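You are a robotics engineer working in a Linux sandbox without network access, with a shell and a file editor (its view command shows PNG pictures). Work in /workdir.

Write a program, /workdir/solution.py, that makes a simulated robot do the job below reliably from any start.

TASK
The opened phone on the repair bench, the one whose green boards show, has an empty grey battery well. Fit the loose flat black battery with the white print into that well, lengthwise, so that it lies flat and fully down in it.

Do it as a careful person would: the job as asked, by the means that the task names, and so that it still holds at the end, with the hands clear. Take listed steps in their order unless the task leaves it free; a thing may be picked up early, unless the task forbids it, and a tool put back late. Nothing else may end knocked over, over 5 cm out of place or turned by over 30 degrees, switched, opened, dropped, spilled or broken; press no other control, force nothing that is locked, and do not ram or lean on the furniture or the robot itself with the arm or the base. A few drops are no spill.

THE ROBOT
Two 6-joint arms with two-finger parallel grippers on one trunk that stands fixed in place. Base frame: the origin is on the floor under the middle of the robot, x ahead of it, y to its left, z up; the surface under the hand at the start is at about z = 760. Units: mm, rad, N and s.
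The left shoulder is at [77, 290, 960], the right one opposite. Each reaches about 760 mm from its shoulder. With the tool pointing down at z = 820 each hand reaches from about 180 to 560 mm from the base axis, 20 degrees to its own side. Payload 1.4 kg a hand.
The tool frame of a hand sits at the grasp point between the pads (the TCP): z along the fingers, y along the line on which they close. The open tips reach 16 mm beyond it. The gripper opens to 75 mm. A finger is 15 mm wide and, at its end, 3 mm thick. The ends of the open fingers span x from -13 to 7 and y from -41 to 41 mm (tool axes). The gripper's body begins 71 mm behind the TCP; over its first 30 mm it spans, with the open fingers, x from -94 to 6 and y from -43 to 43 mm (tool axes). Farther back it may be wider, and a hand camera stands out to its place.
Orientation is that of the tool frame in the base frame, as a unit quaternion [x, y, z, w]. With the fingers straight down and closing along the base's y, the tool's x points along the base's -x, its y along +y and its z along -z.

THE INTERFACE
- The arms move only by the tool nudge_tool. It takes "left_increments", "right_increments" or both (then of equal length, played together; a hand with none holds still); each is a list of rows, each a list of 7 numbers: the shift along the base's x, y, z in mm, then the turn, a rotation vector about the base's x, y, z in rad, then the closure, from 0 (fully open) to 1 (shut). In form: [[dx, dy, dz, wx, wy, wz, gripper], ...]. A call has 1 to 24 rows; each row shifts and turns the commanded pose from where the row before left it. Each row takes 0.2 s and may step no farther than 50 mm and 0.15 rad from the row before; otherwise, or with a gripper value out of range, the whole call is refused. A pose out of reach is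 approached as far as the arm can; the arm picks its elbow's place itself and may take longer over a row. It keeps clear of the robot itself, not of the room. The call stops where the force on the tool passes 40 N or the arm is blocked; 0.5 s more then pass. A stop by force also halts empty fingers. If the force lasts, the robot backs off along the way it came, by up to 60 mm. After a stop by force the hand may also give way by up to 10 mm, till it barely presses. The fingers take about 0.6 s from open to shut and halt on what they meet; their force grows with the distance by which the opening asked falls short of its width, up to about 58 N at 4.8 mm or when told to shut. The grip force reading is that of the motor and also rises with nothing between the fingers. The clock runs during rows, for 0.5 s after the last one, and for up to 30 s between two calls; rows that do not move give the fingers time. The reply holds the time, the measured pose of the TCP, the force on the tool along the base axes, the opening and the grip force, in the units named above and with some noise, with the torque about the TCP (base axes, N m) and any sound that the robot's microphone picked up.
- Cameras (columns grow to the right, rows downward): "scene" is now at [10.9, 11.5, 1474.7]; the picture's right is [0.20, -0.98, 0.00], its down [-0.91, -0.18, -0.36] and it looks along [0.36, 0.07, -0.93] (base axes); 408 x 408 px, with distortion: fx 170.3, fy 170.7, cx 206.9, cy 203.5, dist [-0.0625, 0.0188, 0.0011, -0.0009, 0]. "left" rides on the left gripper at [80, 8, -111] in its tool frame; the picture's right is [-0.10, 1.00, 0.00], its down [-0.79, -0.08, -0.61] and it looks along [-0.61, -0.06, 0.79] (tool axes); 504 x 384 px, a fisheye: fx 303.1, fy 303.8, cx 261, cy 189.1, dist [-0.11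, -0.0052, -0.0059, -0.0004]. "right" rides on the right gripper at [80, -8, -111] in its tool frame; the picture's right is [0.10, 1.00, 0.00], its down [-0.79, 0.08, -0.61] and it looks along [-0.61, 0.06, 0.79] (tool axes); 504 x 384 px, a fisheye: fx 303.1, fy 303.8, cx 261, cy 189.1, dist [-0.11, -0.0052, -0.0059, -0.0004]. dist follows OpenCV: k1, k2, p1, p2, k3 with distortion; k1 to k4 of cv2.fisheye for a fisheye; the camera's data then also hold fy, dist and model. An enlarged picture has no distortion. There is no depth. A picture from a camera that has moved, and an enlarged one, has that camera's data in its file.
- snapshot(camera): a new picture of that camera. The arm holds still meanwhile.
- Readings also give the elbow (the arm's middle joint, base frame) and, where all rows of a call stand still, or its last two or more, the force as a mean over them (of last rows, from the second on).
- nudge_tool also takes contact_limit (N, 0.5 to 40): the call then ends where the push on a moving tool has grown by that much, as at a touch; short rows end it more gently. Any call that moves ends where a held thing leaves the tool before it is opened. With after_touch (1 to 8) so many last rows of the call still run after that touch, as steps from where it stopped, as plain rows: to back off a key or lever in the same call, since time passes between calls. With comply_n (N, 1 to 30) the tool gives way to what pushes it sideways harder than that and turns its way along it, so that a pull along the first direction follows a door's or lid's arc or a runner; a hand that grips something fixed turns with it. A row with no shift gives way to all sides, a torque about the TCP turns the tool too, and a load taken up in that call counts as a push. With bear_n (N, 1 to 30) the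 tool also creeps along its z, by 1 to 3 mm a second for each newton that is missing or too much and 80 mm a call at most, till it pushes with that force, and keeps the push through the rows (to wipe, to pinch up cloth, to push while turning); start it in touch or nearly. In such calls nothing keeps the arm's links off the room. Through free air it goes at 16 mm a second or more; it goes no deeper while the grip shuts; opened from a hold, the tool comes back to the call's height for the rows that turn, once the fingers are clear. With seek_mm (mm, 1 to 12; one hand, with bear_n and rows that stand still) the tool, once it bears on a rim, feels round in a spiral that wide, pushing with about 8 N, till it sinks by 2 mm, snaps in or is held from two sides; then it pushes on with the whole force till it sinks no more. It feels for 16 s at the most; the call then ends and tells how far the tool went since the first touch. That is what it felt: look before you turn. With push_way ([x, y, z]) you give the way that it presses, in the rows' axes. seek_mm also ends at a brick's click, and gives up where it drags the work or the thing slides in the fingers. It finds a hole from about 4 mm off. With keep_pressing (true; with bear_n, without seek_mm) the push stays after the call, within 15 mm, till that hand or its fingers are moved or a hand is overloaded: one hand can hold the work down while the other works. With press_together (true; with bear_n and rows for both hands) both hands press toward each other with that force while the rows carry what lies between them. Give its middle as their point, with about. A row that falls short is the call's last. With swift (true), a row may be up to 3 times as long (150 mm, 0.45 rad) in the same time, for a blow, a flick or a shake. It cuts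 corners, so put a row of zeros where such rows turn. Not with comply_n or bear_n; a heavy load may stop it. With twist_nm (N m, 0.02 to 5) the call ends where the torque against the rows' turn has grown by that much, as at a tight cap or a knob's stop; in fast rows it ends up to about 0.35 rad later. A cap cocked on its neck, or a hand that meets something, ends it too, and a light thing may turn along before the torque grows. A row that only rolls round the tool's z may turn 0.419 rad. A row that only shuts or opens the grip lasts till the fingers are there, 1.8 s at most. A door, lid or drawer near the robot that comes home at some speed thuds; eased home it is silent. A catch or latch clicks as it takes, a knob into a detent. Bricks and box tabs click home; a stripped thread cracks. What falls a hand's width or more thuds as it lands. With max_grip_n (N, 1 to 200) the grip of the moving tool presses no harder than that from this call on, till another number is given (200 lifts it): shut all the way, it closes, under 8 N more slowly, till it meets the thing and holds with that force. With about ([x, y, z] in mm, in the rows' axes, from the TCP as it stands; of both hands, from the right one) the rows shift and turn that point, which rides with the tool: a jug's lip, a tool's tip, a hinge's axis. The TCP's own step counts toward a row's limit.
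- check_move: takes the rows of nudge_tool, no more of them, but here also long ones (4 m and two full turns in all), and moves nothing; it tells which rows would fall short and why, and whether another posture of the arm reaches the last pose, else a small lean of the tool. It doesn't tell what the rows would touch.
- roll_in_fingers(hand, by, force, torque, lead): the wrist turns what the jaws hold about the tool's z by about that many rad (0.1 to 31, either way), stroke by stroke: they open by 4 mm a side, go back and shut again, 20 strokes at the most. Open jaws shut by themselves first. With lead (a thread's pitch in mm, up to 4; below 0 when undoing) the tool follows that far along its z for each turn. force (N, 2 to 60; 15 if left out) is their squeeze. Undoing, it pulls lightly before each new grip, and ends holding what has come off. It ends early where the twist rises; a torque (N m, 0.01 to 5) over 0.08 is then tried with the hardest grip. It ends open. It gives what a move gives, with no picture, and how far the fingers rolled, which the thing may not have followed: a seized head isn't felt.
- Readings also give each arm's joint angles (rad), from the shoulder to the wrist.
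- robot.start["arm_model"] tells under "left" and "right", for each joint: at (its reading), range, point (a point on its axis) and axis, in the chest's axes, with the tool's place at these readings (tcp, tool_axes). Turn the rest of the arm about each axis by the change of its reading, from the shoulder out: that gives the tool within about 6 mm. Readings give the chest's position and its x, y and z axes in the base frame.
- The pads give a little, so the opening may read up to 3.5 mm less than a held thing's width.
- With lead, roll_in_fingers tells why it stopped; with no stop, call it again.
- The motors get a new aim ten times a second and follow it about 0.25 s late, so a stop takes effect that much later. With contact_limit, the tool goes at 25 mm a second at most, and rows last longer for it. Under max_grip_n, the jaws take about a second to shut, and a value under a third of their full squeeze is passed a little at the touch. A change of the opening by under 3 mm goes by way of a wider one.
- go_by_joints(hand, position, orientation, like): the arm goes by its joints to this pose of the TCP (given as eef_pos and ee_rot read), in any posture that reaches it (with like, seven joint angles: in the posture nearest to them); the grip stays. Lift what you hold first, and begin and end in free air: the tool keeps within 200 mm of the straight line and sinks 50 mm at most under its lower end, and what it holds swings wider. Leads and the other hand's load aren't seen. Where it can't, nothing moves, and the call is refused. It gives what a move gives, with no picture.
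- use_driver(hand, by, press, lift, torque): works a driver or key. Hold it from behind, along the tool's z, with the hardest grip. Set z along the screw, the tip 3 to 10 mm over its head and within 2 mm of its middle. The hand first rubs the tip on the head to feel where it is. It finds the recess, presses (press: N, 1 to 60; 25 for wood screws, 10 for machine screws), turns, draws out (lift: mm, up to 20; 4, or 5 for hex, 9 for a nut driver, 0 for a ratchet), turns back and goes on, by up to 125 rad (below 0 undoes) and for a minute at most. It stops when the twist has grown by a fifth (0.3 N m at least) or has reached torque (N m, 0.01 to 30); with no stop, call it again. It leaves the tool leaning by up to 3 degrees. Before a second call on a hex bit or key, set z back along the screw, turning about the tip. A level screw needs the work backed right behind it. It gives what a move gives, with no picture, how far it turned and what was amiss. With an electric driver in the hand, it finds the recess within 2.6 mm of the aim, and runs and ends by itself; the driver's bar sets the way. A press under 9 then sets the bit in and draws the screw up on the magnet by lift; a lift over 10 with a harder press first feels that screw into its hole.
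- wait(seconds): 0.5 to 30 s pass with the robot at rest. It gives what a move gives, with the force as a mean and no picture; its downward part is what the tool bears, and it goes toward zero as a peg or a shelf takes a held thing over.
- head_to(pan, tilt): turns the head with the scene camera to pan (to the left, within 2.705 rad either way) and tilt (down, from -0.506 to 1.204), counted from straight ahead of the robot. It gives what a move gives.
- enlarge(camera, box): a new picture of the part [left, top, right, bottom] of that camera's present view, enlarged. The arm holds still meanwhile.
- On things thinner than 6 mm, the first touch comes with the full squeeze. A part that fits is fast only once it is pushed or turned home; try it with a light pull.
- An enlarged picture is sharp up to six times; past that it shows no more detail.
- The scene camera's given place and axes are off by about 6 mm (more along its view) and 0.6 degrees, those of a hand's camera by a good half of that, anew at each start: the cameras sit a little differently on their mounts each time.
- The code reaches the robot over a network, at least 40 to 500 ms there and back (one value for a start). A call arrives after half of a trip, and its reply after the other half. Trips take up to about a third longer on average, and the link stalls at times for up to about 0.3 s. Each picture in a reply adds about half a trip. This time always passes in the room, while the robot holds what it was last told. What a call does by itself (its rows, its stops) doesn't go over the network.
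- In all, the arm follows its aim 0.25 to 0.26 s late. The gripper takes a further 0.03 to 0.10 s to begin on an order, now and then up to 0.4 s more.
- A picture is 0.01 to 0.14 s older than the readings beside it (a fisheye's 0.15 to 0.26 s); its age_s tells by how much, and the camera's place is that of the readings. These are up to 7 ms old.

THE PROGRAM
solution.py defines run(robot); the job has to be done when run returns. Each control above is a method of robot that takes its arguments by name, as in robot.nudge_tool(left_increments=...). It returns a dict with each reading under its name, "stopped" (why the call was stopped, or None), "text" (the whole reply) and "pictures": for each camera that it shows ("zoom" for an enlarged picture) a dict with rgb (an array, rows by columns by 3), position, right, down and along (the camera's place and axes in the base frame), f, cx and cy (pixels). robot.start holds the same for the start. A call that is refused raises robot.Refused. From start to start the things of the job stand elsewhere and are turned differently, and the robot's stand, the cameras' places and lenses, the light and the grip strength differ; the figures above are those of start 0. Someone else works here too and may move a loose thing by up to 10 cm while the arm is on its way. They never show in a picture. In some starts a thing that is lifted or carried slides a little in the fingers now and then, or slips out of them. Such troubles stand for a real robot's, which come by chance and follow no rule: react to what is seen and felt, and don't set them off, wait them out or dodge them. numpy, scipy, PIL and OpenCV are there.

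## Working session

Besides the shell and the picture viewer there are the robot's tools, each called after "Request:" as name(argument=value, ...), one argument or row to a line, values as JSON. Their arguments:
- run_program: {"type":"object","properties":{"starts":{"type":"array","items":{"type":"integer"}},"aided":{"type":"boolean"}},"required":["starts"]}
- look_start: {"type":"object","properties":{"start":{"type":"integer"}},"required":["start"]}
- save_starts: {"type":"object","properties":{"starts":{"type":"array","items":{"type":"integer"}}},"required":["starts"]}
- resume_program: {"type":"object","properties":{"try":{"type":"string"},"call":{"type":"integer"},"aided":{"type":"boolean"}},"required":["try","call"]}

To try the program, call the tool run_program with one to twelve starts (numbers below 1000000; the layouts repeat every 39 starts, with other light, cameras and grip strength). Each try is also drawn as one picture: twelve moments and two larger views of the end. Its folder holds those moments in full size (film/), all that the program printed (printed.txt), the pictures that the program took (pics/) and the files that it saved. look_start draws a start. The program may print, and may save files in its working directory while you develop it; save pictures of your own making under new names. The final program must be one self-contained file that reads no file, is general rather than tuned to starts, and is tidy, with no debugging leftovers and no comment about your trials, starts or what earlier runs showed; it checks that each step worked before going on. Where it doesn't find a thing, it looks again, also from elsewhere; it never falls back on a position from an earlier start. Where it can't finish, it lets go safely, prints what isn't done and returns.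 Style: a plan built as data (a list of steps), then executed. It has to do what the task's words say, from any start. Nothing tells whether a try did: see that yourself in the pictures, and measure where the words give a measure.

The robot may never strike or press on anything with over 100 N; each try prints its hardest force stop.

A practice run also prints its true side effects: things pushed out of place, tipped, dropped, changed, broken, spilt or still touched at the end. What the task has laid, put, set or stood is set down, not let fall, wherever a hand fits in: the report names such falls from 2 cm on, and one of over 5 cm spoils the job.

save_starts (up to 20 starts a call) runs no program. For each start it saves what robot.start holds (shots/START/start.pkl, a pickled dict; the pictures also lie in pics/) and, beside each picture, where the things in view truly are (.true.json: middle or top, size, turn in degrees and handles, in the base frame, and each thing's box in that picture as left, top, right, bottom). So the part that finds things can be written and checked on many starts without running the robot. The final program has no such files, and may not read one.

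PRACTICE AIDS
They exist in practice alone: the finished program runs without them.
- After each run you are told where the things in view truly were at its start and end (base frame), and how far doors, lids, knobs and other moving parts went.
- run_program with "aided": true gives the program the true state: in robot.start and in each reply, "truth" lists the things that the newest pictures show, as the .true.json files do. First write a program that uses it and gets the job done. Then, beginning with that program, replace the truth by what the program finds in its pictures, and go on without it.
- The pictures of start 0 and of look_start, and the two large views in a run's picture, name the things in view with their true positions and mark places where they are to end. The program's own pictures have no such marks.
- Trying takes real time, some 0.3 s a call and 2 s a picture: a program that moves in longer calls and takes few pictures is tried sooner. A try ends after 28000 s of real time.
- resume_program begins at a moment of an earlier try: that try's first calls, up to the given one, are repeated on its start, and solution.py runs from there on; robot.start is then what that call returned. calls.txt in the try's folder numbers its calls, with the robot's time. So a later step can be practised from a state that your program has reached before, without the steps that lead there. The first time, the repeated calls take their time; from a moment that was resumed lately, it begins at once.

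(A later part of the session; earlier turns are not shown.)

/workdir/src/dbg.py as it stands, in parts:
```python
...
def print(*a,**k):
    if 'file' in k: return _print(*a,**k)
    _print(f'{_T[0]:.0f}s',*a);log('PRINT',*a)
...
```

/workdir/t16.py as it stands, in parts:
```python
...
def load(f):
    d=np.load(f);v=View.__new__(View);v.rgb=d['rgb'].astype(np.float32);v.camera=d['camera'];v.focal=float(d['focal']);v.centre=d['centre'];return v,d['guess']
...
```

```bash
cd /workdir && cat src/d_job.py
```

```text
# ---------------------------------------------------------------- the job

PARKED = {"left": frame(260, 380, 980), "right": frame(260, -380, 980)}
TOP_Z = BENCH_Z + THICK
# Where to look for the things: the middle of an area of the bench, and its radius.
AREAS = [(450, 0, 300), (450, -200, 200), (450, 200, 200), (400, 0, 200), (600, -50, 200)]
PHONE_SCORE, BATTERY_SCORE, PRINT_SCORE = 0.95, 0.75, 0.45

GRIP_N = 30
LEANS = (10, 20, 30, 36)        # of the fingers, for more reach (degrees)
CARRY_HEIGHT = 33.0
TIPPED = 11.0                   # the battery's slope as its far end goes in (degrees)
FAR_END = frame(LENGTH / 2, 0, -THICK)
PRESS_OPENING = 40.0


class Job:
    """What is known of the bench, and the steps of the work."""

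    def __init__(self, robot):
        self.robot = robot
        self.hands = [Hand(robot, side) for side in PARKED]
        self.hand = self.hands[-1]
        self.phone = self.battery = self.print = self.free = None
        self.hold = None            # the battery's pose in the hand, while it is gripped
        self.picked_at = None
        self.margin = 16.0          # of reach, in mm, that a planned pose must leave

    # ------------------------------------------------------------ seeing

    def overviews(self):
        """Views of the bench, from the head and then from the hands, each with the area it covers."""
        for x, y, radius in AREAS:
            plane = frame(x, y, TOP_Z)
            self.robot.head_to(pan=float(np.arctan2(y, x)), tilt=1.05)
            camera = self.robot.snapshot(camera="scene")["pictures"]["scene"]
            yield enlarged(self.robot, "scene", camera, around(plane, 0.85 * radius, 1.1 * radius)), plane, radius
        for hand, y in zip(self.hands, (100, -100)):
            self.use(hand)
            hand.travel(frame(400, y, 930))
            plane = frame(480, y, TOP_Z)
            yield hand.look(around(plane, 300, 300)), plane, 220

    def battery_in(self, view, plane, radius):
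        """The battery's rough pose, by its shape or else by its print; None if it is not there."""
        score, pose = search_zones(view, BATTERY_ZONES, plane, radius)
        if self.print and score < 1.0:
            match, printed = self.print.search(view, plane, radius)
            if match > PRINT_SCORE:
                return printed
        return pose if score > BATTERY_SCORE else None

    def find_battery(self):
        """Searches round the battery's last place with the hand's camera."""
        plane = level(self.battery, TOP_Z + 2)
        self.battery = self.battery_in(self.hand.look(around(plane, 170, 170)), plane, 130)
        if self.battery is None:
            raise Trouble("the battery is not where it was")

    def see_battery(self):
        """Measures the battery where it lies; from a clear view, learns its print."""
        view = self.hand.look(around(self.battery, 62, 50))
        pose, shares, _ = fit_edges(view, battery_edges, self.battery)
        if shares.min() > (0.85 if self.print else 0.4) and lean_of(pose) < 15 and self.fingers_on(pose)[2] > 16:
            self.print = Print(view, pose)
        else:
            pose = self.print and self.print.find(view, self.battery)
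        if pose is None:
            raise Trouble("the battery does not show clearly")
        self.battery = pose

    def in_front(self):
        """The solids that may hide parts of the phone."""
        battery = [apply(self.battery, corners(*grown(BATTERY_OUTLINE, 1), z)) for z in (0.5, -THICK)]
        return [np.concatenate(battery), *self.hand.fingers()]

    def find_phone(self):
        """Searches round the phone's last place with the hand's camera."""
        plane = level(self.phone, BENCH_Z + 8)
        self.see_at_fingers()
        view = self.hand.look(around(plane, 200, 170)).without(self.in_front())
        for radius, turn, enough in ((35, 18, 0.6), (130, 42, 0.6), (130, 180, PHONE_SCORE)):
            score, rough = search_zones(view, PHONE_ZONES, plane, radius, turn)
            if score > enough:
                self.phone = fit_phone(self.look_at_phone(rough).without(self.in_front()), raised(rough, -5))
                if self.phone is not None:
                    return
        self.phone = None
        raise Trouble("the phone is not where it was")

    def look_at_phone(self, pose):
        return self.hand.look(apply(pose, corners(*grown(PHONE_OUTLINE, 16))))

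    def see_both(self):
        """Measures the phone and the battery over it in one view."""
        view = self.look_at_phone(self.phone)
        self.follow_battery(view)
        pose = fit_phone(view.without(self.in_front()), self.phone)
        if pose is None:
            return self.find_phone()
        self.phone = pose

    def follow_battery(self, view):
        pose = self.print.find(view, self.battery_now())
        if pose is None:
            raise Trouble("the battery's print does not show")
        self.battery = pose
        if self.holding():
            self.hold = inv(self.hand.pose) @ pose
            along, across, height = self.fingers_on(pose)[:3]
            if not WIDTH - 5 < self.hand.opening < WIDTH + 2 or abs(along) > 25 or abs(across) > 4 or height > 0:
                raise Trouble("the battery is not well in the grip")

    def see_at_fingers(self):
        self.follow_battery(self.hand.look(around(self.battery_now(), 66, 56)))

    # ------------------------------------------------------------ where things stand

    def battery_now(self):
        return self.hand.pose @ self.hold if self.holding() else self.battery

    def ahead(self, pose):
        """A battery's or well's pose, with x the way that the hand faces."""
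        return facing(pose, yaw_of(self.hand.pose))

    def fingers_on(self, battery):
        return numbers(inv(self.ahead(battery)) @ self.hand.pose)

    def in_well(self, part=np.eye(4)):
        """The pose of the battery, or of a part of it, in the well."""
        well = self.ahead(self.phone)
        return numbers(inv(well) @ facing(self.battery, yaw_of(well)) @ part)

    def hand_for(self, battery):
        """The hand's pose that puts the held battery at a pose."""
        return battery @ inv(facing(self.hold, 0))

    def lost(self):
        return self.phone is None or self.battery is None

    def holding(self):
        return self.hold is not None

    def loose(self):
        x, y, _, yaw = self.in_well()[:4]
        return not self.holding() and not (abs(x) < 35 and abs(y) < 20 and abs(yaw) < 20)

    def beyond_reach(self):
        return self.loose() and self.best_grasp(self.battery) is None

    def in_wrong_hand(self):
        lean = -self.fingers_on(self.battery)[4]
        return self.holding() and self.best_end(self.hand, lean)[0] < self.margin

    def seated(self):
        x, y = self.in_well()[:2]
        heights = apply(inv(self.phone), around(self.battery, LENGTH / 2, WIDTH / 2))[:, 2]
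        return abs(x) < 2.5 and abs(y) < 3.8 and heights.max() < FLOOR_Z + THICK + 1.8

    # ------------------------------------------------------------ reach

    def best_end(self, hand, lean):
        """The reach that a hand has left at the well, and the yaw at which it has the most."""
        wells = [level(self.phone, BENCH_Z) @ frame(yaw=yaw) for yaw in (0, 180)]
        return max((min(hand.arm.room(well @ frame(z=12, pitch=TIPPED - lean)),
                        hand.arm.room(well @ frame(z=CARRY_HEIGHT, pitch=-lean))), yaw_of(well)) for well in wells)

    @staticmethod
    def room_at(hand, battery, lean):
        return min(hand.arm.room(level(battery, BENCH_Z + z) @ frame(pitch=-lean)) for z in (0, CARRY_HEIGHT))

    def best_grasp(self, battery):
        """A hand, yaw and lean that reach the battery, and if possible the well too; or None."""
        choices = []
        for hand in self.hands:
            for lean in LEANS:
                room, yaw = max((self.room_at(hand, battery @ frame(yaw=turn), lean), yaw_of(battery) + turn)
                                for turn in (0, 180))
                if room >= self.margin:
                    direct = self.best_end(hand, lean)[0] >= self.margin + 4
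                    choices.append((100 * direct + min(room, self.margin + 20) - 0.8 * lean, hand, yaw, lean))
        return max(choices, key=lambda choice: choice[0])[1:] if choices else None

    def require_reach(self, pose):
        if self.hand.arm.room(pose) < 3:
            self.margin += 8
            raise Trouble("the hand does not reach")

    def free_places(self):
        """Places on the bench with space for the battery and the fingers, each with its clearance."""
        places = np.array([(x, y, TOP_Z) for x in range(240, 620, 12) for y in range(-300, 300, 12)])
        beyond = np.abs(apply(inv(self.phone), places)[:, :2] - [np.mean(PHONE_OUTLINE[:2]), 0])
        beyond -= [np.ptp(PHONE_OUTLINE[:2]) / 2, PHONE_OUTLINE[3]]
        clear = np.minimum(self.free.at(places), norm(np.maximum(beyond, 0), axis=1))
        return places[clear > 45], clear[clear > 45]

    # ------------------------------------------------------------ moves shared by the steps

    def park(self, hand):
        if hand.pose[2, 3] < BENCH_Z + 40:
            hand.rise(40)
        if norm(step_between(hand.pose, PARKED[hand.side])[:3]) > 40:
            hand.travel(PARKED[hand.side])

    def use(self, hand):
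        for other in self.hands:
            if other is not hand:
                self.park(other)
        self.hand = hand

    def press_fingers(self, on):
        """Sets the half-open fingertips on the battery, at a pose given in its own frame."""
        self.hand.set_jaws(PRESS_OPENING, rows=3)
        for height in (12, 6):
            self.hand.move(self.ahead(self.battery) @ frame(z=height) @ on, stride=6)
            self.see_at_fingers()
        self.hand.move(self.ahead(self.battery) @ frame(z=-2) @ on, stride=4, free=False)
        for _ in range(5):
            self.see_at_fingers()
            touching = self.fingers_on(self.battery)[2] < 2.2 + 3.2 * np.sin(np.radians(lean_of(on)))
            self.hand.push(self.battery, [0, 0, -3])
            if touching:
                return
        raise Trouble("the fingertips do not get down on the battery")

    def set_down(self, place):
        """Lowers the held battery onto the bench at a level pose, and lets go."""
        self.hand.travel(self.hand_for(raised(place, CARRY_HEIGHT)))
        self.hand.move(self.hand_for(raised(place, 8)), stride=6)
        for _ in range(8):
            before = self.hand.pose[2, 3]
            self.hand.push(place, [0, 0, -5])
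            if before - self.hand.pose[2, 3] < 1.5 and self.hand.pose[2, 3] < BENCH_Z + 14:
                break
        self.let_go()

    def let_go(self):
        self.battery, self.hold = self.hand.pose @ self.hold, None
        self.hand.set_jaws(WIDTH + 6, rows=3)
        self.hand.rise(14)
        self.hand.set_jaws(FULL_OPENING)

    # ------------------------------------------------------------ the steps

    def survey(self):
        for hand in self.hands:
            self.park(hand)
        for view, plane, radius in self.overviews():
            if self.phone is None:
                score, pose = search_zones(view, PHONE_ZONES, raised(plane, 2), radius)
                self.phone = level(pose, BENCH_Z) if score > PHONE_SCORE else None
            if self.battery is None:
                self.battery = self.battery_in(view, plane, radius)
            if not self.lost():
                self.free = FreeBench(view, plane, self.battery)
                return
        raise Trouble("the phone is not to be seen" if self.phone is None else "the battery is not to be seen")

    def draw_near(self):
        """Slides the battery over the bench, under the fingertips, to where it can be gripped."""
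        def reach_pose(hand, lean):
            return frame(*self.battery[:3, 3], hand.arm.bearing(self.battery), -lean)

        hand = max(self.hands, key=lambda hand: hand.arm.room(reach_pose(hand, LEANS[-1])))
        lean = next((lean for lean in LEANS[1:] if hand.arm.room(reach_pose(hand, lean)) > 35), 42)
        self.use(hand)
        hand.travel(reach_pose(hand, 0) @ frame(x=-50, z=45, pitch=-lean))
        hand.calibrate()
        self.find_battery()
        self.see_battery()
        start = self.battery[:3, 3]
        places, clear = self.free_places()
        tightest = np.min([self.free.at(start + share * (places - start)) for share in (0.3, 0.5, 0.7)], 0)
        costs = norm(places - start, axis=1) + 4 * np.maximum(60 - np.minimum(clear, tightest), 0)
        goals = (frame(*place, yaw_of(self.battery)) for place in places[np.argsort(costs)])
        goal = next((goal for goal in goals if max(self.room_at(hand, goal @ frame(yaw=turn), 20)
                                                   for turn in (0, 180)) > self.margin + 15), None)
        if goal is None:
            raise Trouble("there is no free place within reach")
        self.require_reach(reach_pose(hand, lean))
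        self.press_fingers(frame(yaw=wrapped(hand.arm.bearing(self.battery) - yaw_of(self.ahead(self.battery))),
                                 pitch=-lean))
        for _ in range(14):
            way = np.r_[goal[:2, 3] - self.battery[:2, 3], 0]
            if norm(way) < 8 or norm(self.fingers_on(self.battery)[:2]) > 14:
                break
            before = hand.pose
            hand.push(np.eye(4), way * min(1, 15 / norm(way)))
            self.battery = hand.pose @ inv(before) @ self.battery
            self.see_at_fingers()
        hand.rise(40)
        hand.set_jaws(FULL_OPENING)
        if self.beyond_reach():
            raise Trouble("the battery has not come near enough")

    def pick(self):
        grasp = self.best_grasp(self.battery)
        if grasp is None:
            raise Trouble("no hand reaches the battery")
        hand, yaw, lean = grasp

        def over(height, back=0.0):
            return facing(self.battery, yaw) @ frame(x=-back, z=height - THICK, pitch=-lean)

        self.use(hand)
        expected = self.battery = level(self.battery, TOP_Z)
        hand.travel(over(55, back=lean))
        hand.calibrate()
        self.find_battery()
        if apart(expected, self.battery) > 35 or abs(self.fingers_on(self.battery)[3]) > 25:
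            raise Trouble("the battery has moved")
        self.see_battery()
        self.require_reach(over(0))
        for height in (25, 9):
            for _ in range(4):
                hand.move(over(height), stride=8)
                hand.calibrate()
                self.see_battery()
                along, across = self.fingers_on(self.battery)[:2]
                if abs(along) < 6 and abs(across) < (6 if height > 10 else 2.5):
                    break
            else:
                raise Trouble("the fingers do not line up with the battery")
        if hand.mount_error is None:
            raise Trouble("the fingertips do not show against the bench")
        hand.move(over(-3), stride=5, free=False)
        for _ in range(3):
            self.see_at_fingers()
            if self.fingers_on(self.battery)[2] < -1.6 + 3.2 * (np.sin(np.radians(lean)) - 0.17):
                break
            hand.push(self.battery, [0, 0, -2.5])
        hand.set_jaws(0, rows=8, max_grip_n=GRIP_N)
        self.hold, self.picked_at = inv(hand.pose) @ self.battery, self.ahead(self.battery)
        self.see_at_fingers()
        hand.rise(CARRY_HEIGHT - 3)
        self.see_at_fingers()

    def pass_over(self):
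        """Sets the battery down where the other hand can take it."""
        other = next(hand for hand in self.hands if hand is not self.hand)
        if self.best_end(other, LEANS[1])[0] < self.margin:
            raise Trouble("neither hand reaches the well")
        lean = -self.fingers_on(self.battery)[4]
        places, clear = self.free_places()
        costs = norm(places - self.battery[:3, 3], axis=1) + 10 * np.maximum(72 - clear, 0)
        for place in places[np.argsort(costs)]:
            pose = frame(*place, np.mean([hand.arm.bearing(frame(*place)) for hand in self.hands]))
            if min(self.room_at(self.hand, pose, lean), self.room_at(other, pose, LEANS[0])) > self.margin + 20:
                return self.set_down(pose)
        raise Trouble("there is no free place that both hands reach")

    def carry(self):
        yaw = self.best_end(self.hand, -self.fingers_on(self.battery)[4])[1]
        for _ in range(3):
            expected = facing(level(self.phone, TOP_Z + CARRY_HEIGHT), yaw)
            self.hand.travel(self.hand_for(expected @ frame(x=-12)))
            self.find_phone()
            if apart(expected, self.phone) < 30:
                return self.require_reach(self.end_at(0, FLOOR_Z))
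        raise Trouble("the phone does not stay in place")

    def end_at(self, gap, height):
        """The hand's pose with the tipped battery's far end so far from the well's end wall, and so high."""
        end = self.ahead(self.phone) @ frame(WELL_LENGTH / 2 - gap, 0, height, pitch=TIPPED)
        return self.hand_for(end @ inv(FAR_END))

    def lower_end(self):
        self.hand.move(self.end_at(7, 19), stride=8)
        self.see_both()
        for _ in range(4):
            for _ in range(4):
                self.hand.move(self.end_at(7, 11), stride=5)
                self.see_both()
                x, y, _, yaw = self.in_well(FAR_END)[:4]
                if abs(y) < 1.5 and abs(yaw) < 1.5 and 3 < WELL_LENGTH / 2 - x < 11:
                    break
            self.hand.move(self.end_at(7, 1.0), stride=4, free=False)
            for _ in range(4):
                self.see_both()
                x, y, z = self.in_well(FAR_END)[:3]
                if z < FLOOR_Z + 1.6:
                    return
                self.hand.push(self.ahead(self.phone), [-3 * (x > WELL_LENGTH / 2 - 1), -np.clip(y, -2.5, 2.5), -2])
        raise Trouble("the battery's end does not go down into the well")

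    def slide_home(self):
        gaps = [np.inf, np.inf]
        for _ in range(12):
            x, y, z = self.in_well(FAR_END)[:3]
            gap = WELL_LENGTH / 2 - x
            if gap < -2 or abs(y) > 5:
                raise Trouble("the battery's end has left the well")
            if z < FLOOR_Z + 2 and (gap < 1.2 or gap < 2.2 and gaps[-2] - gap < 0.4):
                return
            gaps.append(gap)
            self.hand.push(self.ahead(self.phone), [np.clip(gap + 1.5, 0, 4), -0.5 * y, -1.5 * (z > FLOOR_Z + 1.3)])
            self.see_both()
        raise Trouble("the battery does not slide up to the end wall")

    def seat(self):
        """If the battery rests on an edge of the well, eases it over under the fingertips."""
        for _ in range(3):
            self.see_both()
            if self.seated():
                return
            if self.loose():
                raise Trouble("the battery lies beside the well")
            self.press_fingers(frame(pitch=-LEANS[0]))
            for _ in range(12):
                self.see_both()
                if self.seated() or norm(self.fingers_on(self.battery)[:2]) > 9:
                    break
                x, y, _, yaw = self.in_well()[:4]
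                way = -np.array([x, y, 0])
                self.hand.push(self.ahead(self.phone), way * np.clip(norm(way), 2, 5) / norm(way), -np.clip(yaw, -3, 3))
            self.hand.rise(16)
            self.hand.set_jaws(FULL_OPENING)
        self.see_both()
        if not self.seated():
            raise Trouble("the battery does not go down flat")

    def withdraw(self):
        self.hand.rise(25)
        self.see_both()
        if not self.seated():
            raise Trouble("the battery has come up again")
        self.park(self.hand)

    def recover(self):
        """Lets go safely, rises, and looks where the battery is now."""
        hand = self.hand
        if self.holding() and hand.opening > WIDTH - 5:
            hand.rise(max(0, TOP_Z + CARRY_HEIGHT - hand.pose[2, 3]))
            self.set_down(level(self.picked_at, TOP_Z))
        elif self.holding():
            self.battery, self.hold = level(hand.pose @ self.hold, TOP_Z), None
        hand.set_jaws(FULL_OPENING, rows=3)
        if hand.pose[2, 3] < BENCH_Z + 55:
            hand.rise(BENCH_Z + 55 - hand.pose[2, 3])
        if self.battery is not None and apart(hand.pose, self.battery) < 150:
            self.find_battery()


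# What is done, how, and when it is needed.
PLAN = [
    ("find the phone and the battery", Job.survey, Job.lost),
    ("draw the battery within reach", Job.draw_near, Job.beyond_reach),
    ("pick up the battery", Job.pick, Job.loose),
    ("set the battery down for the other hand", Job.pass_over, Job.in_wrong_hand),
    ("pick up the battery with the other hand", Job.pick, Job.loose),
    ("carry the battery over the well", Job.carry, Job.holding),
    ("lower the battery's far end into the well", Job.lower_end, Job.holding),
    ("slide the battery up to the end wall", Job.slide_home, Job.holding),
    ("let the battery down", Job.let_go, Job.holding),
    ("get the battery flat and fully down", Job.seat, None),
    ("take the hand away", Job.withdraw, None),
]
ROUNDS = 12


def run(robot):
    job = Job(robot)
    for _ in range(ROUNDS):
        try:
            for task, action, needed in PLAN:
                if needed is None or needed(job):
                    action(job)
            print("Done: the battery lies flat in the well.")
            return
        except (Trouble, robot.Refused) as trouble:
            print(f"Could not {task}: {trouble}.")
        for _ in range(3):
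            try:
                job.recover()
                break
            except (Trouble, robot.Refused) as trouble:
                print(f"While letting go and looking again: {trouble}.")
    print(f"Not done: could not {task}.")
```

```bash
cd /workdir && ls; ls runs | tail -20; cat t16.py; cat t17.py; cat mont.py pk.py; ls runs/014_start5 | head -30
```

```text
__pycache__
build.sh
geo.py
kin.py
mont.py
pics
pk.py
runs
shots
solution.py
src
start0
t1.py
t10.py
t11.py
t12.py
t13.py
t14.py
t15.py
t16.py
t17.py
t2.py
t3.py
t4.py
t5.py
t6.py
t7.py
t8.py
t9.py
v
xlib.py
006_start2
007_start9
008_start3
009_start3
010_start3
011_start24
011_start3
011_start36
012_start13
012_start28
012_start5
012_start8
013_start13
013_start24
013_start3
013_start5
014_start12
014_start3
014_start36
014_start5
import sys,glob
exec(open('src/a_geometry.py').read()+open('src/b_vision.py').read())
np.set_printoptions(precision=2,suppress=True,linewidth=200)
def load(f):
    d=np.load(f);v=View.__new__(View);v.rgb=d['rgb'].astype(np.float32);v.camera=d['camera'];v.focal=float(d['focal']);v.centre=d['centre'];return v,d['guess']
def draw(v,p,g=None,k=1.5):
    im=cv2.resize(np.nan_to_num(v.rgb,nan=255)[:,:,::-1].astype(np.uint8),None,fx=k,fy=k,interpolation=cv2.INTER_CUBIC)
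    for pose,col in ((g,(0,255,255)),(p,(0,0,255))):
        if pose is None: continue
        for pts,_,_ in phone_edges(v.eye_in(pose),True):
            for q in (v.project(apply(pose,pts))+0.5)*k-0.5: cv2.circle(im,tuple(int(round(x)) for x in q),1,col,-1)
    return im
if __name__=='__main__':
    ims=[]
    for f in sys.argv[1:]:
        v,g=load(f);p,sh,s=fit_edges(v,phone_edges,g);print(f,numbers(g),numbers(p),sh,round(s,2));ims.append(draw(v,p,g))
    cv2.imwrite('v/m.png',np.hstack(ims))
import sys,glob,pickle,re,geo
exec(open('src/a_geometry.py').read()+open('src/b_vision.py').read()+open('src/c_hand.py').read())
import t16
np.set_printoptions(precision=2,suppress=True,linewidth=200)
class R: pass
data=[]
for run,side in [('013_start24','right'),('013_start13','left'),('014_start3','right'),('014_start5','left'),('014_start36','right'),('014_start12','left')]:
    s=int(run.split('start')[1]);r=R();r.start=pickle.load(open(f'shots/{s}/start.pkl','rb'));H=Hand(r,side);H.opening=62
    P=[l for l in open(f'runs/{run}/log.txt') if '  P [' in l][-3]
    P=frame(*map(float,re.search(r'P \[(.*?)\]',P).group(1).split()))
    fs=sorted(glob.glob(f'runs/{run}/pics/*zoom.png'))[-5:]
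    for k,f in enumerate(fs):
        v=View(geo.load(f[:-4]));H.pose=v.camera@inv(H.mount);H.opening=62 if k<3 else 75
        w=v.without(H.fingers());p,sh,q=fit_edges(w,phone_edges,P)
        if q>0.8: data.append((w,p))
for f in sorted(glob.glob('runs/014_start5/*.npz'))[::4]+glob.glob('runs/014_start3/*.npz'):
    v,g=t16.load(f);v.__class__=View;p,sh,q=fit_edges(v,phone_edges,g);data.append((v,p))
obs=[]
for v,p in data:
    eye=v.eye_in(p);found,_=edge_points(v,p,phone_edges(eye,True),1.5*v.pixels_per_mm(p));obs.append((v.camera,v.focal,v.centre,p,eye,found))
    res=np.sum((v.project(apply(p,found[:,:3]))-found[:,3:5])*found[:,5:7],1)/v.pixels_per_mm(p)
    print(eye.round(0),np.array([np.median(res[found[:,7]==k]) if (found[:,7]==k).sum()>3 else np.nan for k in range(13)]))
pickle.dump(obs,open('v/obs.pkl','wb'))
import sys,cv2,numpy as np
out=sys.argv[1];cols=int(sys.argv[2]);sz=int(sys.argv[3]);ims=[]
for f in sys.argv[4:]:
    im=cv2.imread(f);s=sz/max(im.shape[:2]);im=cv2.resize(im,None,fx=s,fy=s,interpolation=cv2.INTER_AREA if s<1 else cv2.INTER_CUBIC)
    cv2.putText(im,f.split('/')[-1][:-4],(3,14),0,0.45,(0,255,255),1)
    ims.append(im)
H=max(i.shape[0] for i in ims);W=max(i.shape[1] for i in ims)
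ims=[cv2.copyMakeBorder(i,0,H-i.shape[0],0,W-i.shape[1],0) for i in ims]
while len(ims)%cols: ims.append(np.zeros_like(ims[0]))
cv2.imwrite(out,np.vstack([np.hstack(ims[i:i+cols]) for i in range(0,len(ims),cols)]))
import sys,glob,json,os
run=sys.argv[1]
fs=sorted(glob.glob(f'runs/{run}/pics/*zoom.json'))
calls=[l.split() for l in open(f'runs/{run}/calls.txt')]
ts=[float(c[1]) for c in calls if c[3]=='enlarge']
lo,hi=float(sys.argv[2]),float(sys.argv[3])
print(' '.join(f[:-5]+'.png' for f,t in zip(fs,ts) if lo<=t<=hi))
calls.txt
film
film.png
fit_00038_13.npz
fit_00038_4.npz
fit_00098_25.npz
fit_00098_34.npz
fit_00164_46.npz
fit_00164_55.npz
fit_00226_68.npz
fit_00226_77.npz
fit_00287_89.npz
fit_00287_98.npz
fit_00386_115.npz
fit_00386_124.npz
fit_00442_136.npz
log.txt
pics
printed.txt
solution.py
```

```bash
cd /workdir && python t17.py; python t16.py runs/014_start5/fit_00038_4.npz runs/014_start5/fit_00442_136.npz; cut -c1-230 runs/014_start5/log.txt | tail -60
```

```text
[ 83.   9. 144.] [ 0.05  0.08  0.    0.02 -0.02  0.14  0.11  0.06  0.04  0.08  0.01  0.05  0.02]
[ 79.   8. 144.] [ 0.08 -0.02  0.02 -0.   -0.06  0.11  0.01  0.06  0.1   0.07  0.    0.03  0.02]
[ 77.   9. 145.] [ 0.07 -0.08  0.04 -0.01 -0.06  0.11 -0.05  0.06  0.16  0.06 -0.    0.03  0.02]
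[ 73.  10. 157.] [ 0.05 -0.38  0.04 -0.03 -0.01  0.1  -0.02  0.07  0.12  0.07  0.    0.03  0.02]
[ 73.  11. 179.] [ 0.06 -0.41  0.04 -0.   -0.02  0.1  -0.03  0.06  0.13  0.09 -0.    0.03  0.03]
[114.  -8. 105.] [ 0.05 -0.35  0.03 -0.02 -0.04  0.06 -0.34 -0.    0.26 -0.05 -0.05 -0.02 -0.03]
[114.  -8. 105.] [ 0.05 -0.35  0.04 -0.02 -0.07  0.05 -0.3  -0.01  0.23 -0.06 -0.05 -0.02 -0.04]
[115.  -8. 104.] [ 0.05 -0.33  0.03 -0.01 -0.09  0.06 -0.34  0.    0.26 -0.05 -0.06 -0.02 -0.03]
[113.  -7. 114.] [ 0.04 -0.66  0.06 -0.04 -0.07  0.05 -0.09  0.01  0.06 -0.02 -0.04 -0.01 -0.03]
[113.  -7. 137.] [ 0.03 -0.63  0.05 -0.05 -0.09  0.04 -0.1  -0.    0.05 -0.03 -0.05 -0.02 -0.05]
[ 79.   7. 141.] [ 0.03 -0.03 -0.03 -0.11 -0.12  0.02 -0.09 -0.04  0.01 -0.04 -0.06 -0.09 -0.11]
[ 77.   6. 141.] [ 0.03 -0.07 -0.01 -0.1  -0.11  0.02 -0.13 -0.03  0.05 -0.04 -0.06 -0.09 -0.12]
[ 74.   5. 141.] [ 0.04 -0.28  0.01 -0.11 -0.06  0.   -0.16 -0.03  0.08 -0.03 -0.06 -0.1  -0.11]
[ 72.   3. 156.] [ 0.03 -0.44  0.02 -0.1  -0.09  0.03 -0.13 -0.05  0.05 -0.06 -0.07 -0.07 -0.11]
[ 71.   4. 180.] [ 0.04 -0.5  -0.   -0.1  -0.11  0.01 -0.13 -0.04  0.05 -0.04 -0.06 -0.09 -0.12]
[104.  -8. 126.] [ 0.08 -0.61  0.11  0.05  0.09  0.14  0.03  0.11  0.13  0.05  0.02  0.09  0.06]
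[101.  -9. 125.] [ 0.08 -0.65  0.11  0.03  0.06  0.12  0.02  0.13  0.14  0.05  0.02  0.08  0.05]
[ 99.  -9. 126.] [ 0.07 -0.71  0.1   0.03  0.02  0.12  0.01  0.12  0.15  0.05  0.01  0.07  0.06]
[ 97.  -9. 136.] [ 0.04  1.08  0.12  0.03 -0.02  0.11  0.06  0.14  0.12  0.06  0.    0.09  0.04]
[ 97.  -9. 159.] [ 0.03  0.87  0.06  0.04 -0.08  0.11  0.08  0.14  0.09  0.06  0.01  0.1   0.05]
[ 76.   3. 138.] [ 0.08 -0.16  0.04 -0.06 -0.06  0.03 -0.09  0.02  0.07  0.02 -0.05 -0.04 -0.04]
[ 73.   4. 138.] [ 0.07 -0.36  0.02 -0.06 -0.07  0.04 -0.1   0.02  0.08  0.02 -0.04 -0.03 -0.05]
[ 71.   5. 139.] [ 0.07 -0.47  0.04 -0.07 -0.06  0.05 -0.07  0.01  0.06  0.02 -0.04 -0.04 -0.05]
[ 66.   8. 144.] [ 0.06 -0.78  0.01 -0.05 -0.07  0.06 -0.06  0.    0.05  0.   -0.05 -0.01 -0.05]
[ 66.  10. 163.] [ 0.06 -0.75  0.01 -0.05 -0.05  0.06 -0.06  0.    0.05  0.02 -0.04 -0.02 -0.05]
[ 86.  -7. 142.] [-0.02  0.3  -0.01 -0.05 -0.21  0.04  0.01  0.   -0.03 -0.05 -0.05 -0.01 -0.09]
[ 84.  -8. 143.] [-0.02  0.17 -0.05 -0.05 -0.17  0.03  0.01 -0.01 -0.04 -0.04 -0.05 -0.01 -0.09]
[ 81.  -8. 143.] [ 0.    0.02 -0.01 -0.05 -0.16  0.02 -0.04 -0.02  0.   -0.05 -0.05 -0.02 -0.09]
[ 80.  -8. 157.] [ 0.04 -0.04  0.04 -0.07 -0.1   0.03 -0.09 -0.02  0.04 -0.04 -0.07 -0.04 -0.08]
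[ 80.  -7. 180.] [ 0.04 -0.1   0.01 -0.07 -0.07  0.02 -0.12 -0.05  0.05 -0.03 -0.07 -0.05 -0.09]
[151.  18. 108.] [ 0.02 -0.14  0.11   nan  0.01  0.11 -0.48  0.23  0.58   nan   nan   nan   nan]
[151.  18. 106.] [ 0.02 -0.14  0.14   nan  0.03  0.1  -0.5   0.23  0.59   nan   nan   nan   nan]
[148.  20. 105.] [ 0.03 -0.15  0.15   nan  0.02  0.14 -0.48  0.17  0.56   nan   nan   nan   nan]
[133.  19. 123.] [ 0.03 -0.08  0.02   nan -0.07  0.17 -0.34  0.06  0.52   nan   nan   nan   nan]
[ 99.   1. 143.] [-0.03 -0.56  0.03 -0.   -0.12 -0.01 -0.11 -0.01  0.01   nan   nan   nan   nan]
runs/014_start5/fit_00038_4.npz [404.83 108.14 763.   129.     0.     0.  ] [412.86 105.8  751.25 131.72  -3.04   0.71] [0.74 1.   0.31 0.   1.   1.   0.   1.   0.   0.   0.   0.   0.  ] 0.79
runs/014_start5/fit_00442_136.npz [396.99 115.59 763.   124.5    0.     0.  ] [403.55 116.87 753.52 129.88  -3.77   1.02] [0.62 1.   0.21 0.   1.   1.   0.75 1.   0.   0.   0.   0.   0.  ] 0.85
 356.9   search battery 300 1.0 [500.  -4.  12.]
 356.9   grasp ('left', 12, 30, 52, 171)
 356.9 STEP pick up the battery
 356.9   grasp ('left', 12, 30, 52, 171)
 366.4   search battery 130 0.78 [490.1   4.1  12. ]
 366.4   printsearch 130 0.58 [500.6   7.4   7.5]
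 366.4   B [509.   10.  757.2   7.2   3.    3.8] tips [-44.9 -10.2  53.6   6.8 -32.   -4.1] [1. 1. 1. 1.]
 370.8   B [511.3  10.7 759.    7.4   3.3   3.8] tips [ -4.7   1.8  17.5  -0.5 -30.    0.7] [1. 1. 1. 1.]
 372.6   B [512.1  10.  759.2   7.4   3.3   3.7] tips [  0.1   0.5   4.9   0.1 -30.2   0. ] [1. 1. 1. 1.]
 375.2   b [511.9   9.2 758.8   7.4   3.3   3.8] tips [ -1.    1.9  -0.8   0.  -30.1   0.1] open 74.7 F [-3.   1.6  3.3]
 379.2   b [511.9  10.8 758.9   7.4   3.4   3.8] tips [ -0.7   0.1  -0.8   0.1 -30.2   0. ] open 62.1 F [-4.7  2.2  4. ]
 381.9   b [509.3  12.3 783.6   7.3   4.    4.2] tips [ -0.7   0.1  -0.7   0.1 -30.2   0. ] open 62.1 F [ 1.9 -0.9 -1.9]
 381.9 STEP carry the battery over the well
 385.8   b [388.8 108.5 792.  -46.2   0.8  -0.2] tips [ -0.7   0.1  -0.7   0.1 -30.2   0. ] open 61.9 F [ 2.3 -2.1 -1.4]
 385.8   search phone 35 0.76 [403.3 117.7 133.5]
 385.8   phonefit False [0.78, 0.78, 0.78, 0.78, 0.78, 0.78, 0.78, 0.78, 0.78] [0.7 1.  0.3 0.  1.  1.  0.  1.  0.  0.  0.  0.  0. ]
 385.8   search phone 130 0.77 [403.3 117.7 133.5]
 385.8   phonefit False [0.78, 0.78, 0.78, 0.78, 0.78, 0.78, 0.78, 0.78, 0.78] [0.7 1.  0.3 0.  1.  1.  0.  1.  0.  0.  0.  0.  0. ]
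 385.8   search phone 130 0.77 [403.3 117.7 133.5]
 385.8 PRINT Could not carry the battery over the well: the phone is not where it was.
 385.8 RECOVER
 397.3     push [ 0.  0. -5.] 0
 398.6     push [ 0.  0. -5.] 0
 407.5   search battery 130 0.84 [492.9  16.4   7.5]
 407.5   printsearch 130 0.64 [499.1  15.2   9. ]
 407.5 STEP find the phone and the battery
 413.5   search phone 300 1.35 [398.  100.  133.5]
 413.5   grasp ('left', 9, 20, 36, 130)
 413.5 STEP pick up the battery
 413.5   grasp ('left', 9, 20, 36, 130)
 422.6   search battery 130 0.87 [491.5  12.    9. ]
 422.6   printsearch 130 0.67 [498.3  14.    9. ]
 422.6   B [503.8  14.4 757.9   7.3   3.4   3.3] tips [-29.2   4.1  57.7   2.8 -22.9  -3.7] [1. 1. 1. 1.]
 427.4   B [508.3  14.3 761.1   7.5   3.5   3.1] tips [ -4.    0.5  21.1  -0.2 -20.2   0.1] [1. 1. 1. 1.]
 429.3   B [509.   13.4 761.1   7.4   3.5   3. ] tips [ -1.    1.5   6.7  -0.1 -20.1  -0. ] [1. 1. 1. 1.]
 432.1   b [507.8  11.9 760.9   7.3   3.5   3. ] tips [ -0.9   1.7  -1.3  -0.1 -20.    0.1] open 74.9 F [ 0.  -0.3  4.2]
 436.0   b [507.8  13.2 761.    7.3   3.5   3.1] tips [ -0.7   0.   -1.3  -0.1 -20.1   0. ] open 61.7 F [-2.9  1.7  4.5]
 438.6   b [505.2  15.  784.3   7.3   4.2   3.7] tips [ -0.7   0.1  -1.3  -0.1 -20.1   0.1] open 61.7 F [ 1.3 -1.6 -1.4]
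 438.6 STEP carry the battery over the well
 442.5   b [387.9 110.2 792.3 -46.4   0.4  -0.1] tips [ -0.7   0.1  -1.3  -0.1 -20.1   0.1] open 61.7 F [ 1.5 -1.3 -0.5]
 442.5   search phone 35 0.84 [397.  115.6 124.5]
 442.5   phonefit True [0.85, 0.85, 0.85, 0.85, 0.86, 0.85, 0.85, 0.85, 0.87] [0.6 1.  0.2 0.  1.  1.  0.9 1.  0.  0.  0.  0.  0. ]
 442.5 STEP lower the battery's far end into the well
 447.0   P [403.4 117.1 758.1 129.8] E [35.7 -1.   9.1  0.2 11.7  0.3] B [-5.2 -1.1 21. ] tips [ -0.7   0.   -1.3 -20.1] F [-4.3 -1.7  0.7] lead [-0.2  1.7  0.8] 0.91
 449.2   P [403.  116.7 758.2 129.8] E [36.4  0.9  9.9  0.2 11.3 -0.1] B [-4.6  0.8 21.5] tips [ -0.7   0.   -1.3 -20.1] F [ 0.  -0.7 -1.3] lead [2.1 1.5 6.3] 0.9
 451.9   P [402.8 115.9 757.7 129.7] E [36.1  0.7  2.3 -0.1 10.2  0.1] B [-5.1  0.8 13.1] tips [ -0.7   0.1  -1.3 -19.3] F [-1.4 -0.9  3.1] lead [-3.7 -2.6 -6.4] 0.91
 451.9 STEP slide the battery up to the end wall
 451.9     push [ 4.  -0.4 -0. ] 0
 454.2   P [402.6 114.9 757.9 129.6] E [37.6  1.1  2.3 -0.1  9.1 -0. ] B [-3.8  1.2 12.3] tips [ -0.7   0.   -1.4 -18. ] F [-7.9 -2.   2.6] lead [-1.7 -2.5 -5.7] 0.91
 454.2     push [ 4.  -0.6 -0. ] 0
 456.7   P [402.5 114.7 758.1 129.5] E [40.8  1.9  2.3  0.   8.6  0. ] B [-0.7  1.8 11.9] tips [ -0.7   0.   -1.4 -17.5] F [-7.2 -1.6  3.8] lead [-0.8 -3.6 -5.6] 0.91
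 456.7     push [ 4.  -0.9 -0. ] 0
 459.1   P [402.8 114.4 758.6 129.6] E [42.7  2.1  2.2  0.   8.6 -0. ] B [ 1.2  2.  11.9] tips [ -0.7   0.1  -1.4 -17.3] F [-6.2 -1.2  3.7] lead [ 0.9 -4.7 -6. ] 0.91
 459.1 STEP let the battery down
 464.6 STEP get the battery flat and fully down
 464.6   printsearch 25 0.81 [401.4 119.8 -50.6]
 464.6   P [402.7 114.7 758.6 129.6] E [42.7  2.   2.3  0.   0.6  0. ] B [0.2 2.  6. ] tips [ 0.2 -0.3 13.8 -8.8] F [ 1.1  0.2 -2.9] lead [ 3.3 -1.1  9.6] 0.92
 464.6 STEP take the hand away
 469.2   P [401.5 115.7 758.6 129.6] E [42.6  2.   2.4  0.   0.7  0. ] B [0.2 2.  6.2] tips [-0.1 -0.4 37.  -8.7] F [ 0.5  1.4 -1.6] lead [ 3.1 -0.8  9.2] 0.92
 475.0 PRINT Done: the battery lies flat in the well.
```

View /workdir/v/m.png

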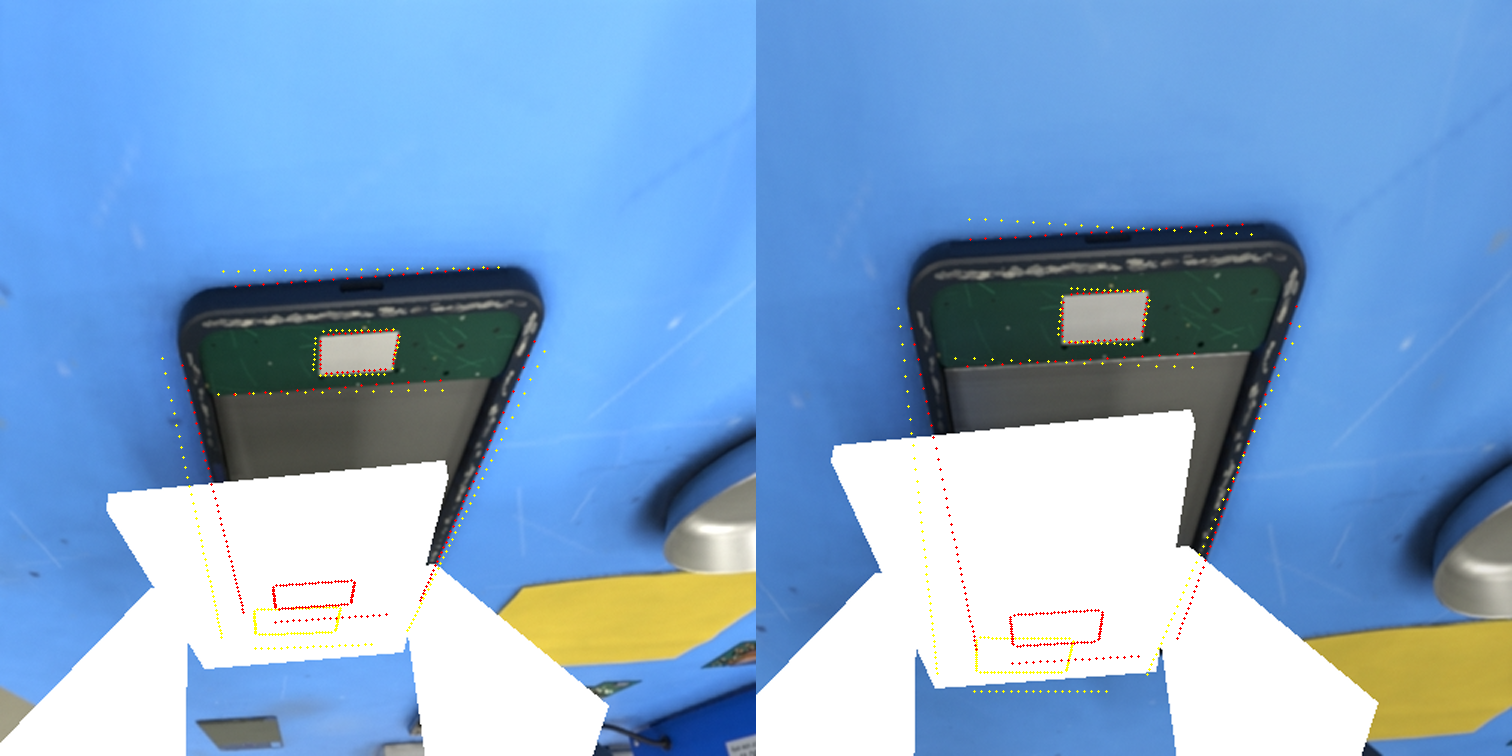

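```bash
cd /workdir && python - <<'E'
import json,glob,numpy as np
d=json.load(open(glob.glob('shots/5/pics/*scene.true.json')[0]))
print(json.dumps(d)[:2500])
for s in range(39):
    d=json.load(open(glob.glob(f'shots/{s}/pics/*scene.true.json')[0]))
    things=d if isinstance(d,list) else d.get('things',d)
    print(s,[(t['name'],t.get('middle',t.get('top')),t.get('turn')) for t in things if any(k in t['name'] for k in ('phone','batter','well'))])
E
```

```text
{"time_s": 0.0, "things": [{"name": "fitted battery", "centre": [518.0, -13.0, 762.0], "size": [85.0, 63.0, 3.0], "yaw": 9.0, "tilt": 0, "foot_top_z": [760.0, 763.0], "box": [205, 227, 221, 244]}, {"name": "phone battery well", "top": [409.0, 101.0, 762.0], "size": [87.0, 68.0], "yaw": 135.0}, {"name": "flux tin lid", "centre": [378.0, 350.0, 776.0], "size": [61.0, 61.0, 8.0], "yaw": 135.0, "tilt": 0, "foot_top_z": [772.0, 780.0], "box": [130, 252, 139, 265]}, {"name": "flux tin", "centre": [378.0, 350.0, 768.0], "size": [54.0, 54.0, 17.0], "yaw": 135.0, "tilt": 0, "foot_top_z": [760.0, 777.0]}, {"name": "opened phone", "centre": [417.0, 92.0, 763.0], "size": [158.0, 76.0, 7.0], "yaw": 135.0, "tilt": 0, "foot_top_z": [760.0, 767.0], "box": [172, 239, 207, 270]}, {"name": "steel parts dish", "centre": [516.0, 198.0, 768.0], "size": [84.0, 82.0, 17.0], "yaw": 135.0, "tilt": 0, "foot_top_z": [760.0, 777.0], "box": [163, 226, 179, 241]}, {"name": "nylon spudger", "centre": [465.0, 351.0, 762.0], "size": [150.0, 6.0, 4.0], "yaw": 137.0, "tilt": 0, "foot_top_z": [760.0, 764.0]}, {"name": "opening pick", "centre": [484.0, 399.0, 763.0], "size": [20.0, 23.0, 1.0], "yaw": -175.0, "tilt": 0, "foot_top_z": [763.0, 764.0]}, {"name": "SIM card tray", "centre": [544.0, 331.0, 764.0], "size": [31.0, 15.0, 2.0], "yaw": 136.0,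 "tilt": 0, "foot_top_z": [763.0, 765.0]}, {"name": "straight tweezers leg", "centre": [572.0, 243.0, 764.0], "moves": "turns", "axis": [-0.73, -0.68, 0.0], "pivot": [605.0, 209.0, 761.0], "now": -0.0, "shut_open": [0.0, 2.0]}, {"name": "straight tweezers", "centre": [564.0, 252.0, 761.0], "size": [118.0, 10.0, 1.0], "yaw": 133.0, "tilt": 0, "foot_top_z": [760.0, 761.0]}, {"name": "speaker module", "centre": [429.0, 450.0, 765.0], "size": [16.0, 12.0, 3.0], "yaw": 125.0, "tilt": 0, "foot_top_z": [763.0, 766.0]}, {"name": "glass dish", "centre": [283.0, 481.0, 775.0], "size": [70.0, 68.0, 30.0], "yaw": 135.0, "tilt": 0, "foot_top_z": [760.0, 790.0], "box": [83, 268, 103, 288]}, {"name": "SIM card tray", "centre": [567.0, 342.0, 764.0], "size": [31.0, 15.0, 2.0], "yaw": 138.0, "tilt": 0, "foot_top_z": [763.0, 765.0]}, {"name": "opening pick", "centre": [531.0, 402.0, 763.0], "size": [20.0, 23.0, 1.0], "yaw": 135.0, "tilt": 0, "foot_top_z": [763.0, 764.0]}, {"name": "camera module", "centre": [457.0, 466.0, 765.0], "size": [24.0, 10.0, 5.0], "yaw": 155.0, "tilt": 0, "foot_top_z": [763.0, 768.0]}]}
0 [('fitted battery', None, None), ('phone battery well', [338.0, 101.0, 762.0], None), ('opened phone', None, None), ('cracked phone', None, None)]
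1 [('fitted battery', None, None), ('phone battery well', [373.0, 136.0, 762.0], None), ('opened phone', None, None)]
2 [('fitted battery', None, None), ('phone battery well', [373.0, 65.0, 762.0], None), ('opened phone', None, None)]
3 [('fitted battery', None, None), ('phone battery well', [373.0, 65.0, 762.0], None), ('opened phone', None, None)]
4 [('fitted battery', None, None), ('phone battery well', [409.0, 101.0, 762.0], None), ('opened phone', None, None)]
5 [('fitted battery', None, None), ('phone battery well', [409.0, 101.0, 762.0], None), ('opened phone', None, None)]
6 [('fitted battery', None, None), ('phone battery well', [373.0, 65.0, 762.0], None), ('opened phone', None, None)]
7 [('fitted battery', None, None), ('phone battery well', [373.0, 136.0, 762.0], None), ('opened phone', None, None)]
8 [('fitted battery', None, None), ('phone battery well', [373.0, 65.0, 762.0], None), ('opened phone', None, None)]
9 [('fitted battery', None, None), ('phone battery well', [338.0, 101.0, 762.0], None), ('opened phone', None, None)]
10 [('fitted battery', None, None), ('phone battery well', [338.0, 101.0, 762.0], None), ('opened phone', None, None)]
11 [('fitted battery', None, None), ('phone battery well', [409.0, 101.0, 762.0], None), ('opened phone', None, None)]
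12 [('fitted battery', None, None), ('phone battery well', [409.0, 101.0, 762.0], None), ('opened phone', None, None)]
13 [('fitted battery', None, None), ('phone battery well', [444.0, 65.0, 762.0], None), ('opened phone', None, None)]
14 [('fitted battery', None, None), ('phone battery well', [373.0, 65.0, 762.0], None), ('opened phone', None, None)]
15 [('fitted battery', None, None), ('phone battery well', [409.0, 101.0, 762.0], None), ('opened phone', None, None)]
16 [('fitted battery', None, None), ('phone battery well', [373.0, 65.0, 762.0], None), ('opened phone', None, None), ('cracked phone', None, None)]
17 [('fitted battery', None, None), ('phone battery well', [338.0, 101.0, 762.0], None), ('opened phone', None, None)]
18 [('fitted battery', None, None), ('phone battery well', [338.0, 101.0, 762.0], None), ('opened phone', None, None)]
19 [('fitted battery', None, None), ('phone battery well', [409.0, 101.0, 762.0], None), ('opened phone', None, None)]
20 [('fitted battery', None, None), ('phone battery well', [409.0, 101.0, 762.0], None), ('opened phone', None, None)]
21 [('fitted battery', None, None), ('phone battery well', [338.0, 101.0, 762.0], None), ('opened phone', None, None)]
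22 [('fitted battery', None, None), ('phone battery well', [373.0, 65.0, 762.0], None), ('opened phone', None, None)]
23 [('fitted battery', None, None), ('phone battery well', [373.0, 65.0, 762.0], None), ('opened phone', None, None)]
24 [('fitted battery', None, None), ('phone battery well', [373.0, 65.0, 762.0], None), ('opened phone', None, None)]
25 [('fitted battery', None, None), ('phone battery well', [373.0, 65.0, 762.0], None), ('opened phone', None, None)]
26 [('fitted battery', None, None), ('phone battery well', [338.0, 101.0, 762.0], None), ('opened phone', None, None), ('cracked phone', None, None)]
27 [('fitted battery', None, None), ('phone battery well', [373.0, 65.0, 762.0], None), ('opened phone', None, None)]
28 [('fitted battery', None, None), ('phone battery well', [409.0, 30.0, 762.0], None), ('opened phone', None, None)]
29 [('fitted battery', None, None), ('phone battery well', [373.0, 65.0, 762.0], None), ('opened phone', None, None)]
30 [('fitted battery', None, None), ('phone battery well', [409.0, 30.0, 762.0], None), ('opened phone', None, None)]
31 [('fitted battery', None, None), ('phone battery well', [373.0, 65.0, 762.0], None), ('opened phone', None, None)]
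32 [('fitted battery', None, None), ('phone battery well', [373.0, 65.0, 762.0], None), ('opened phone', None, None)]
33 [('fitted battery', None, None), ('phone battery well', [373.0, 65.0, 762.0], None), ('opened phone', None, None)]
34 [('fitted battery', None, None), ('phone battery well', [409.0, 30.0, 762.0], None), ('opened phone', None, None)]
35 [('fitted battery', None, None), ('phone battery well', [373.0, 65.0, 762.0], None), ('opened phone', None, None)]
36 [('fitted battery', None, None), ('phone battery well', [338.0, 101.0, 762.0], None), ('opened phone', None, None), ('cracked phone', None, None)]
37 [('fitted battery', None, None), ('phone battery well', [373.0, 65.0, 762.0], None), ('opened phone', None, None)]
38 [('fitted battery', None, None), ('phone battery well', [409.0, 30.0, 762.0], None), ('opened phone', None, None), ('cracked phone', None, None)]
```

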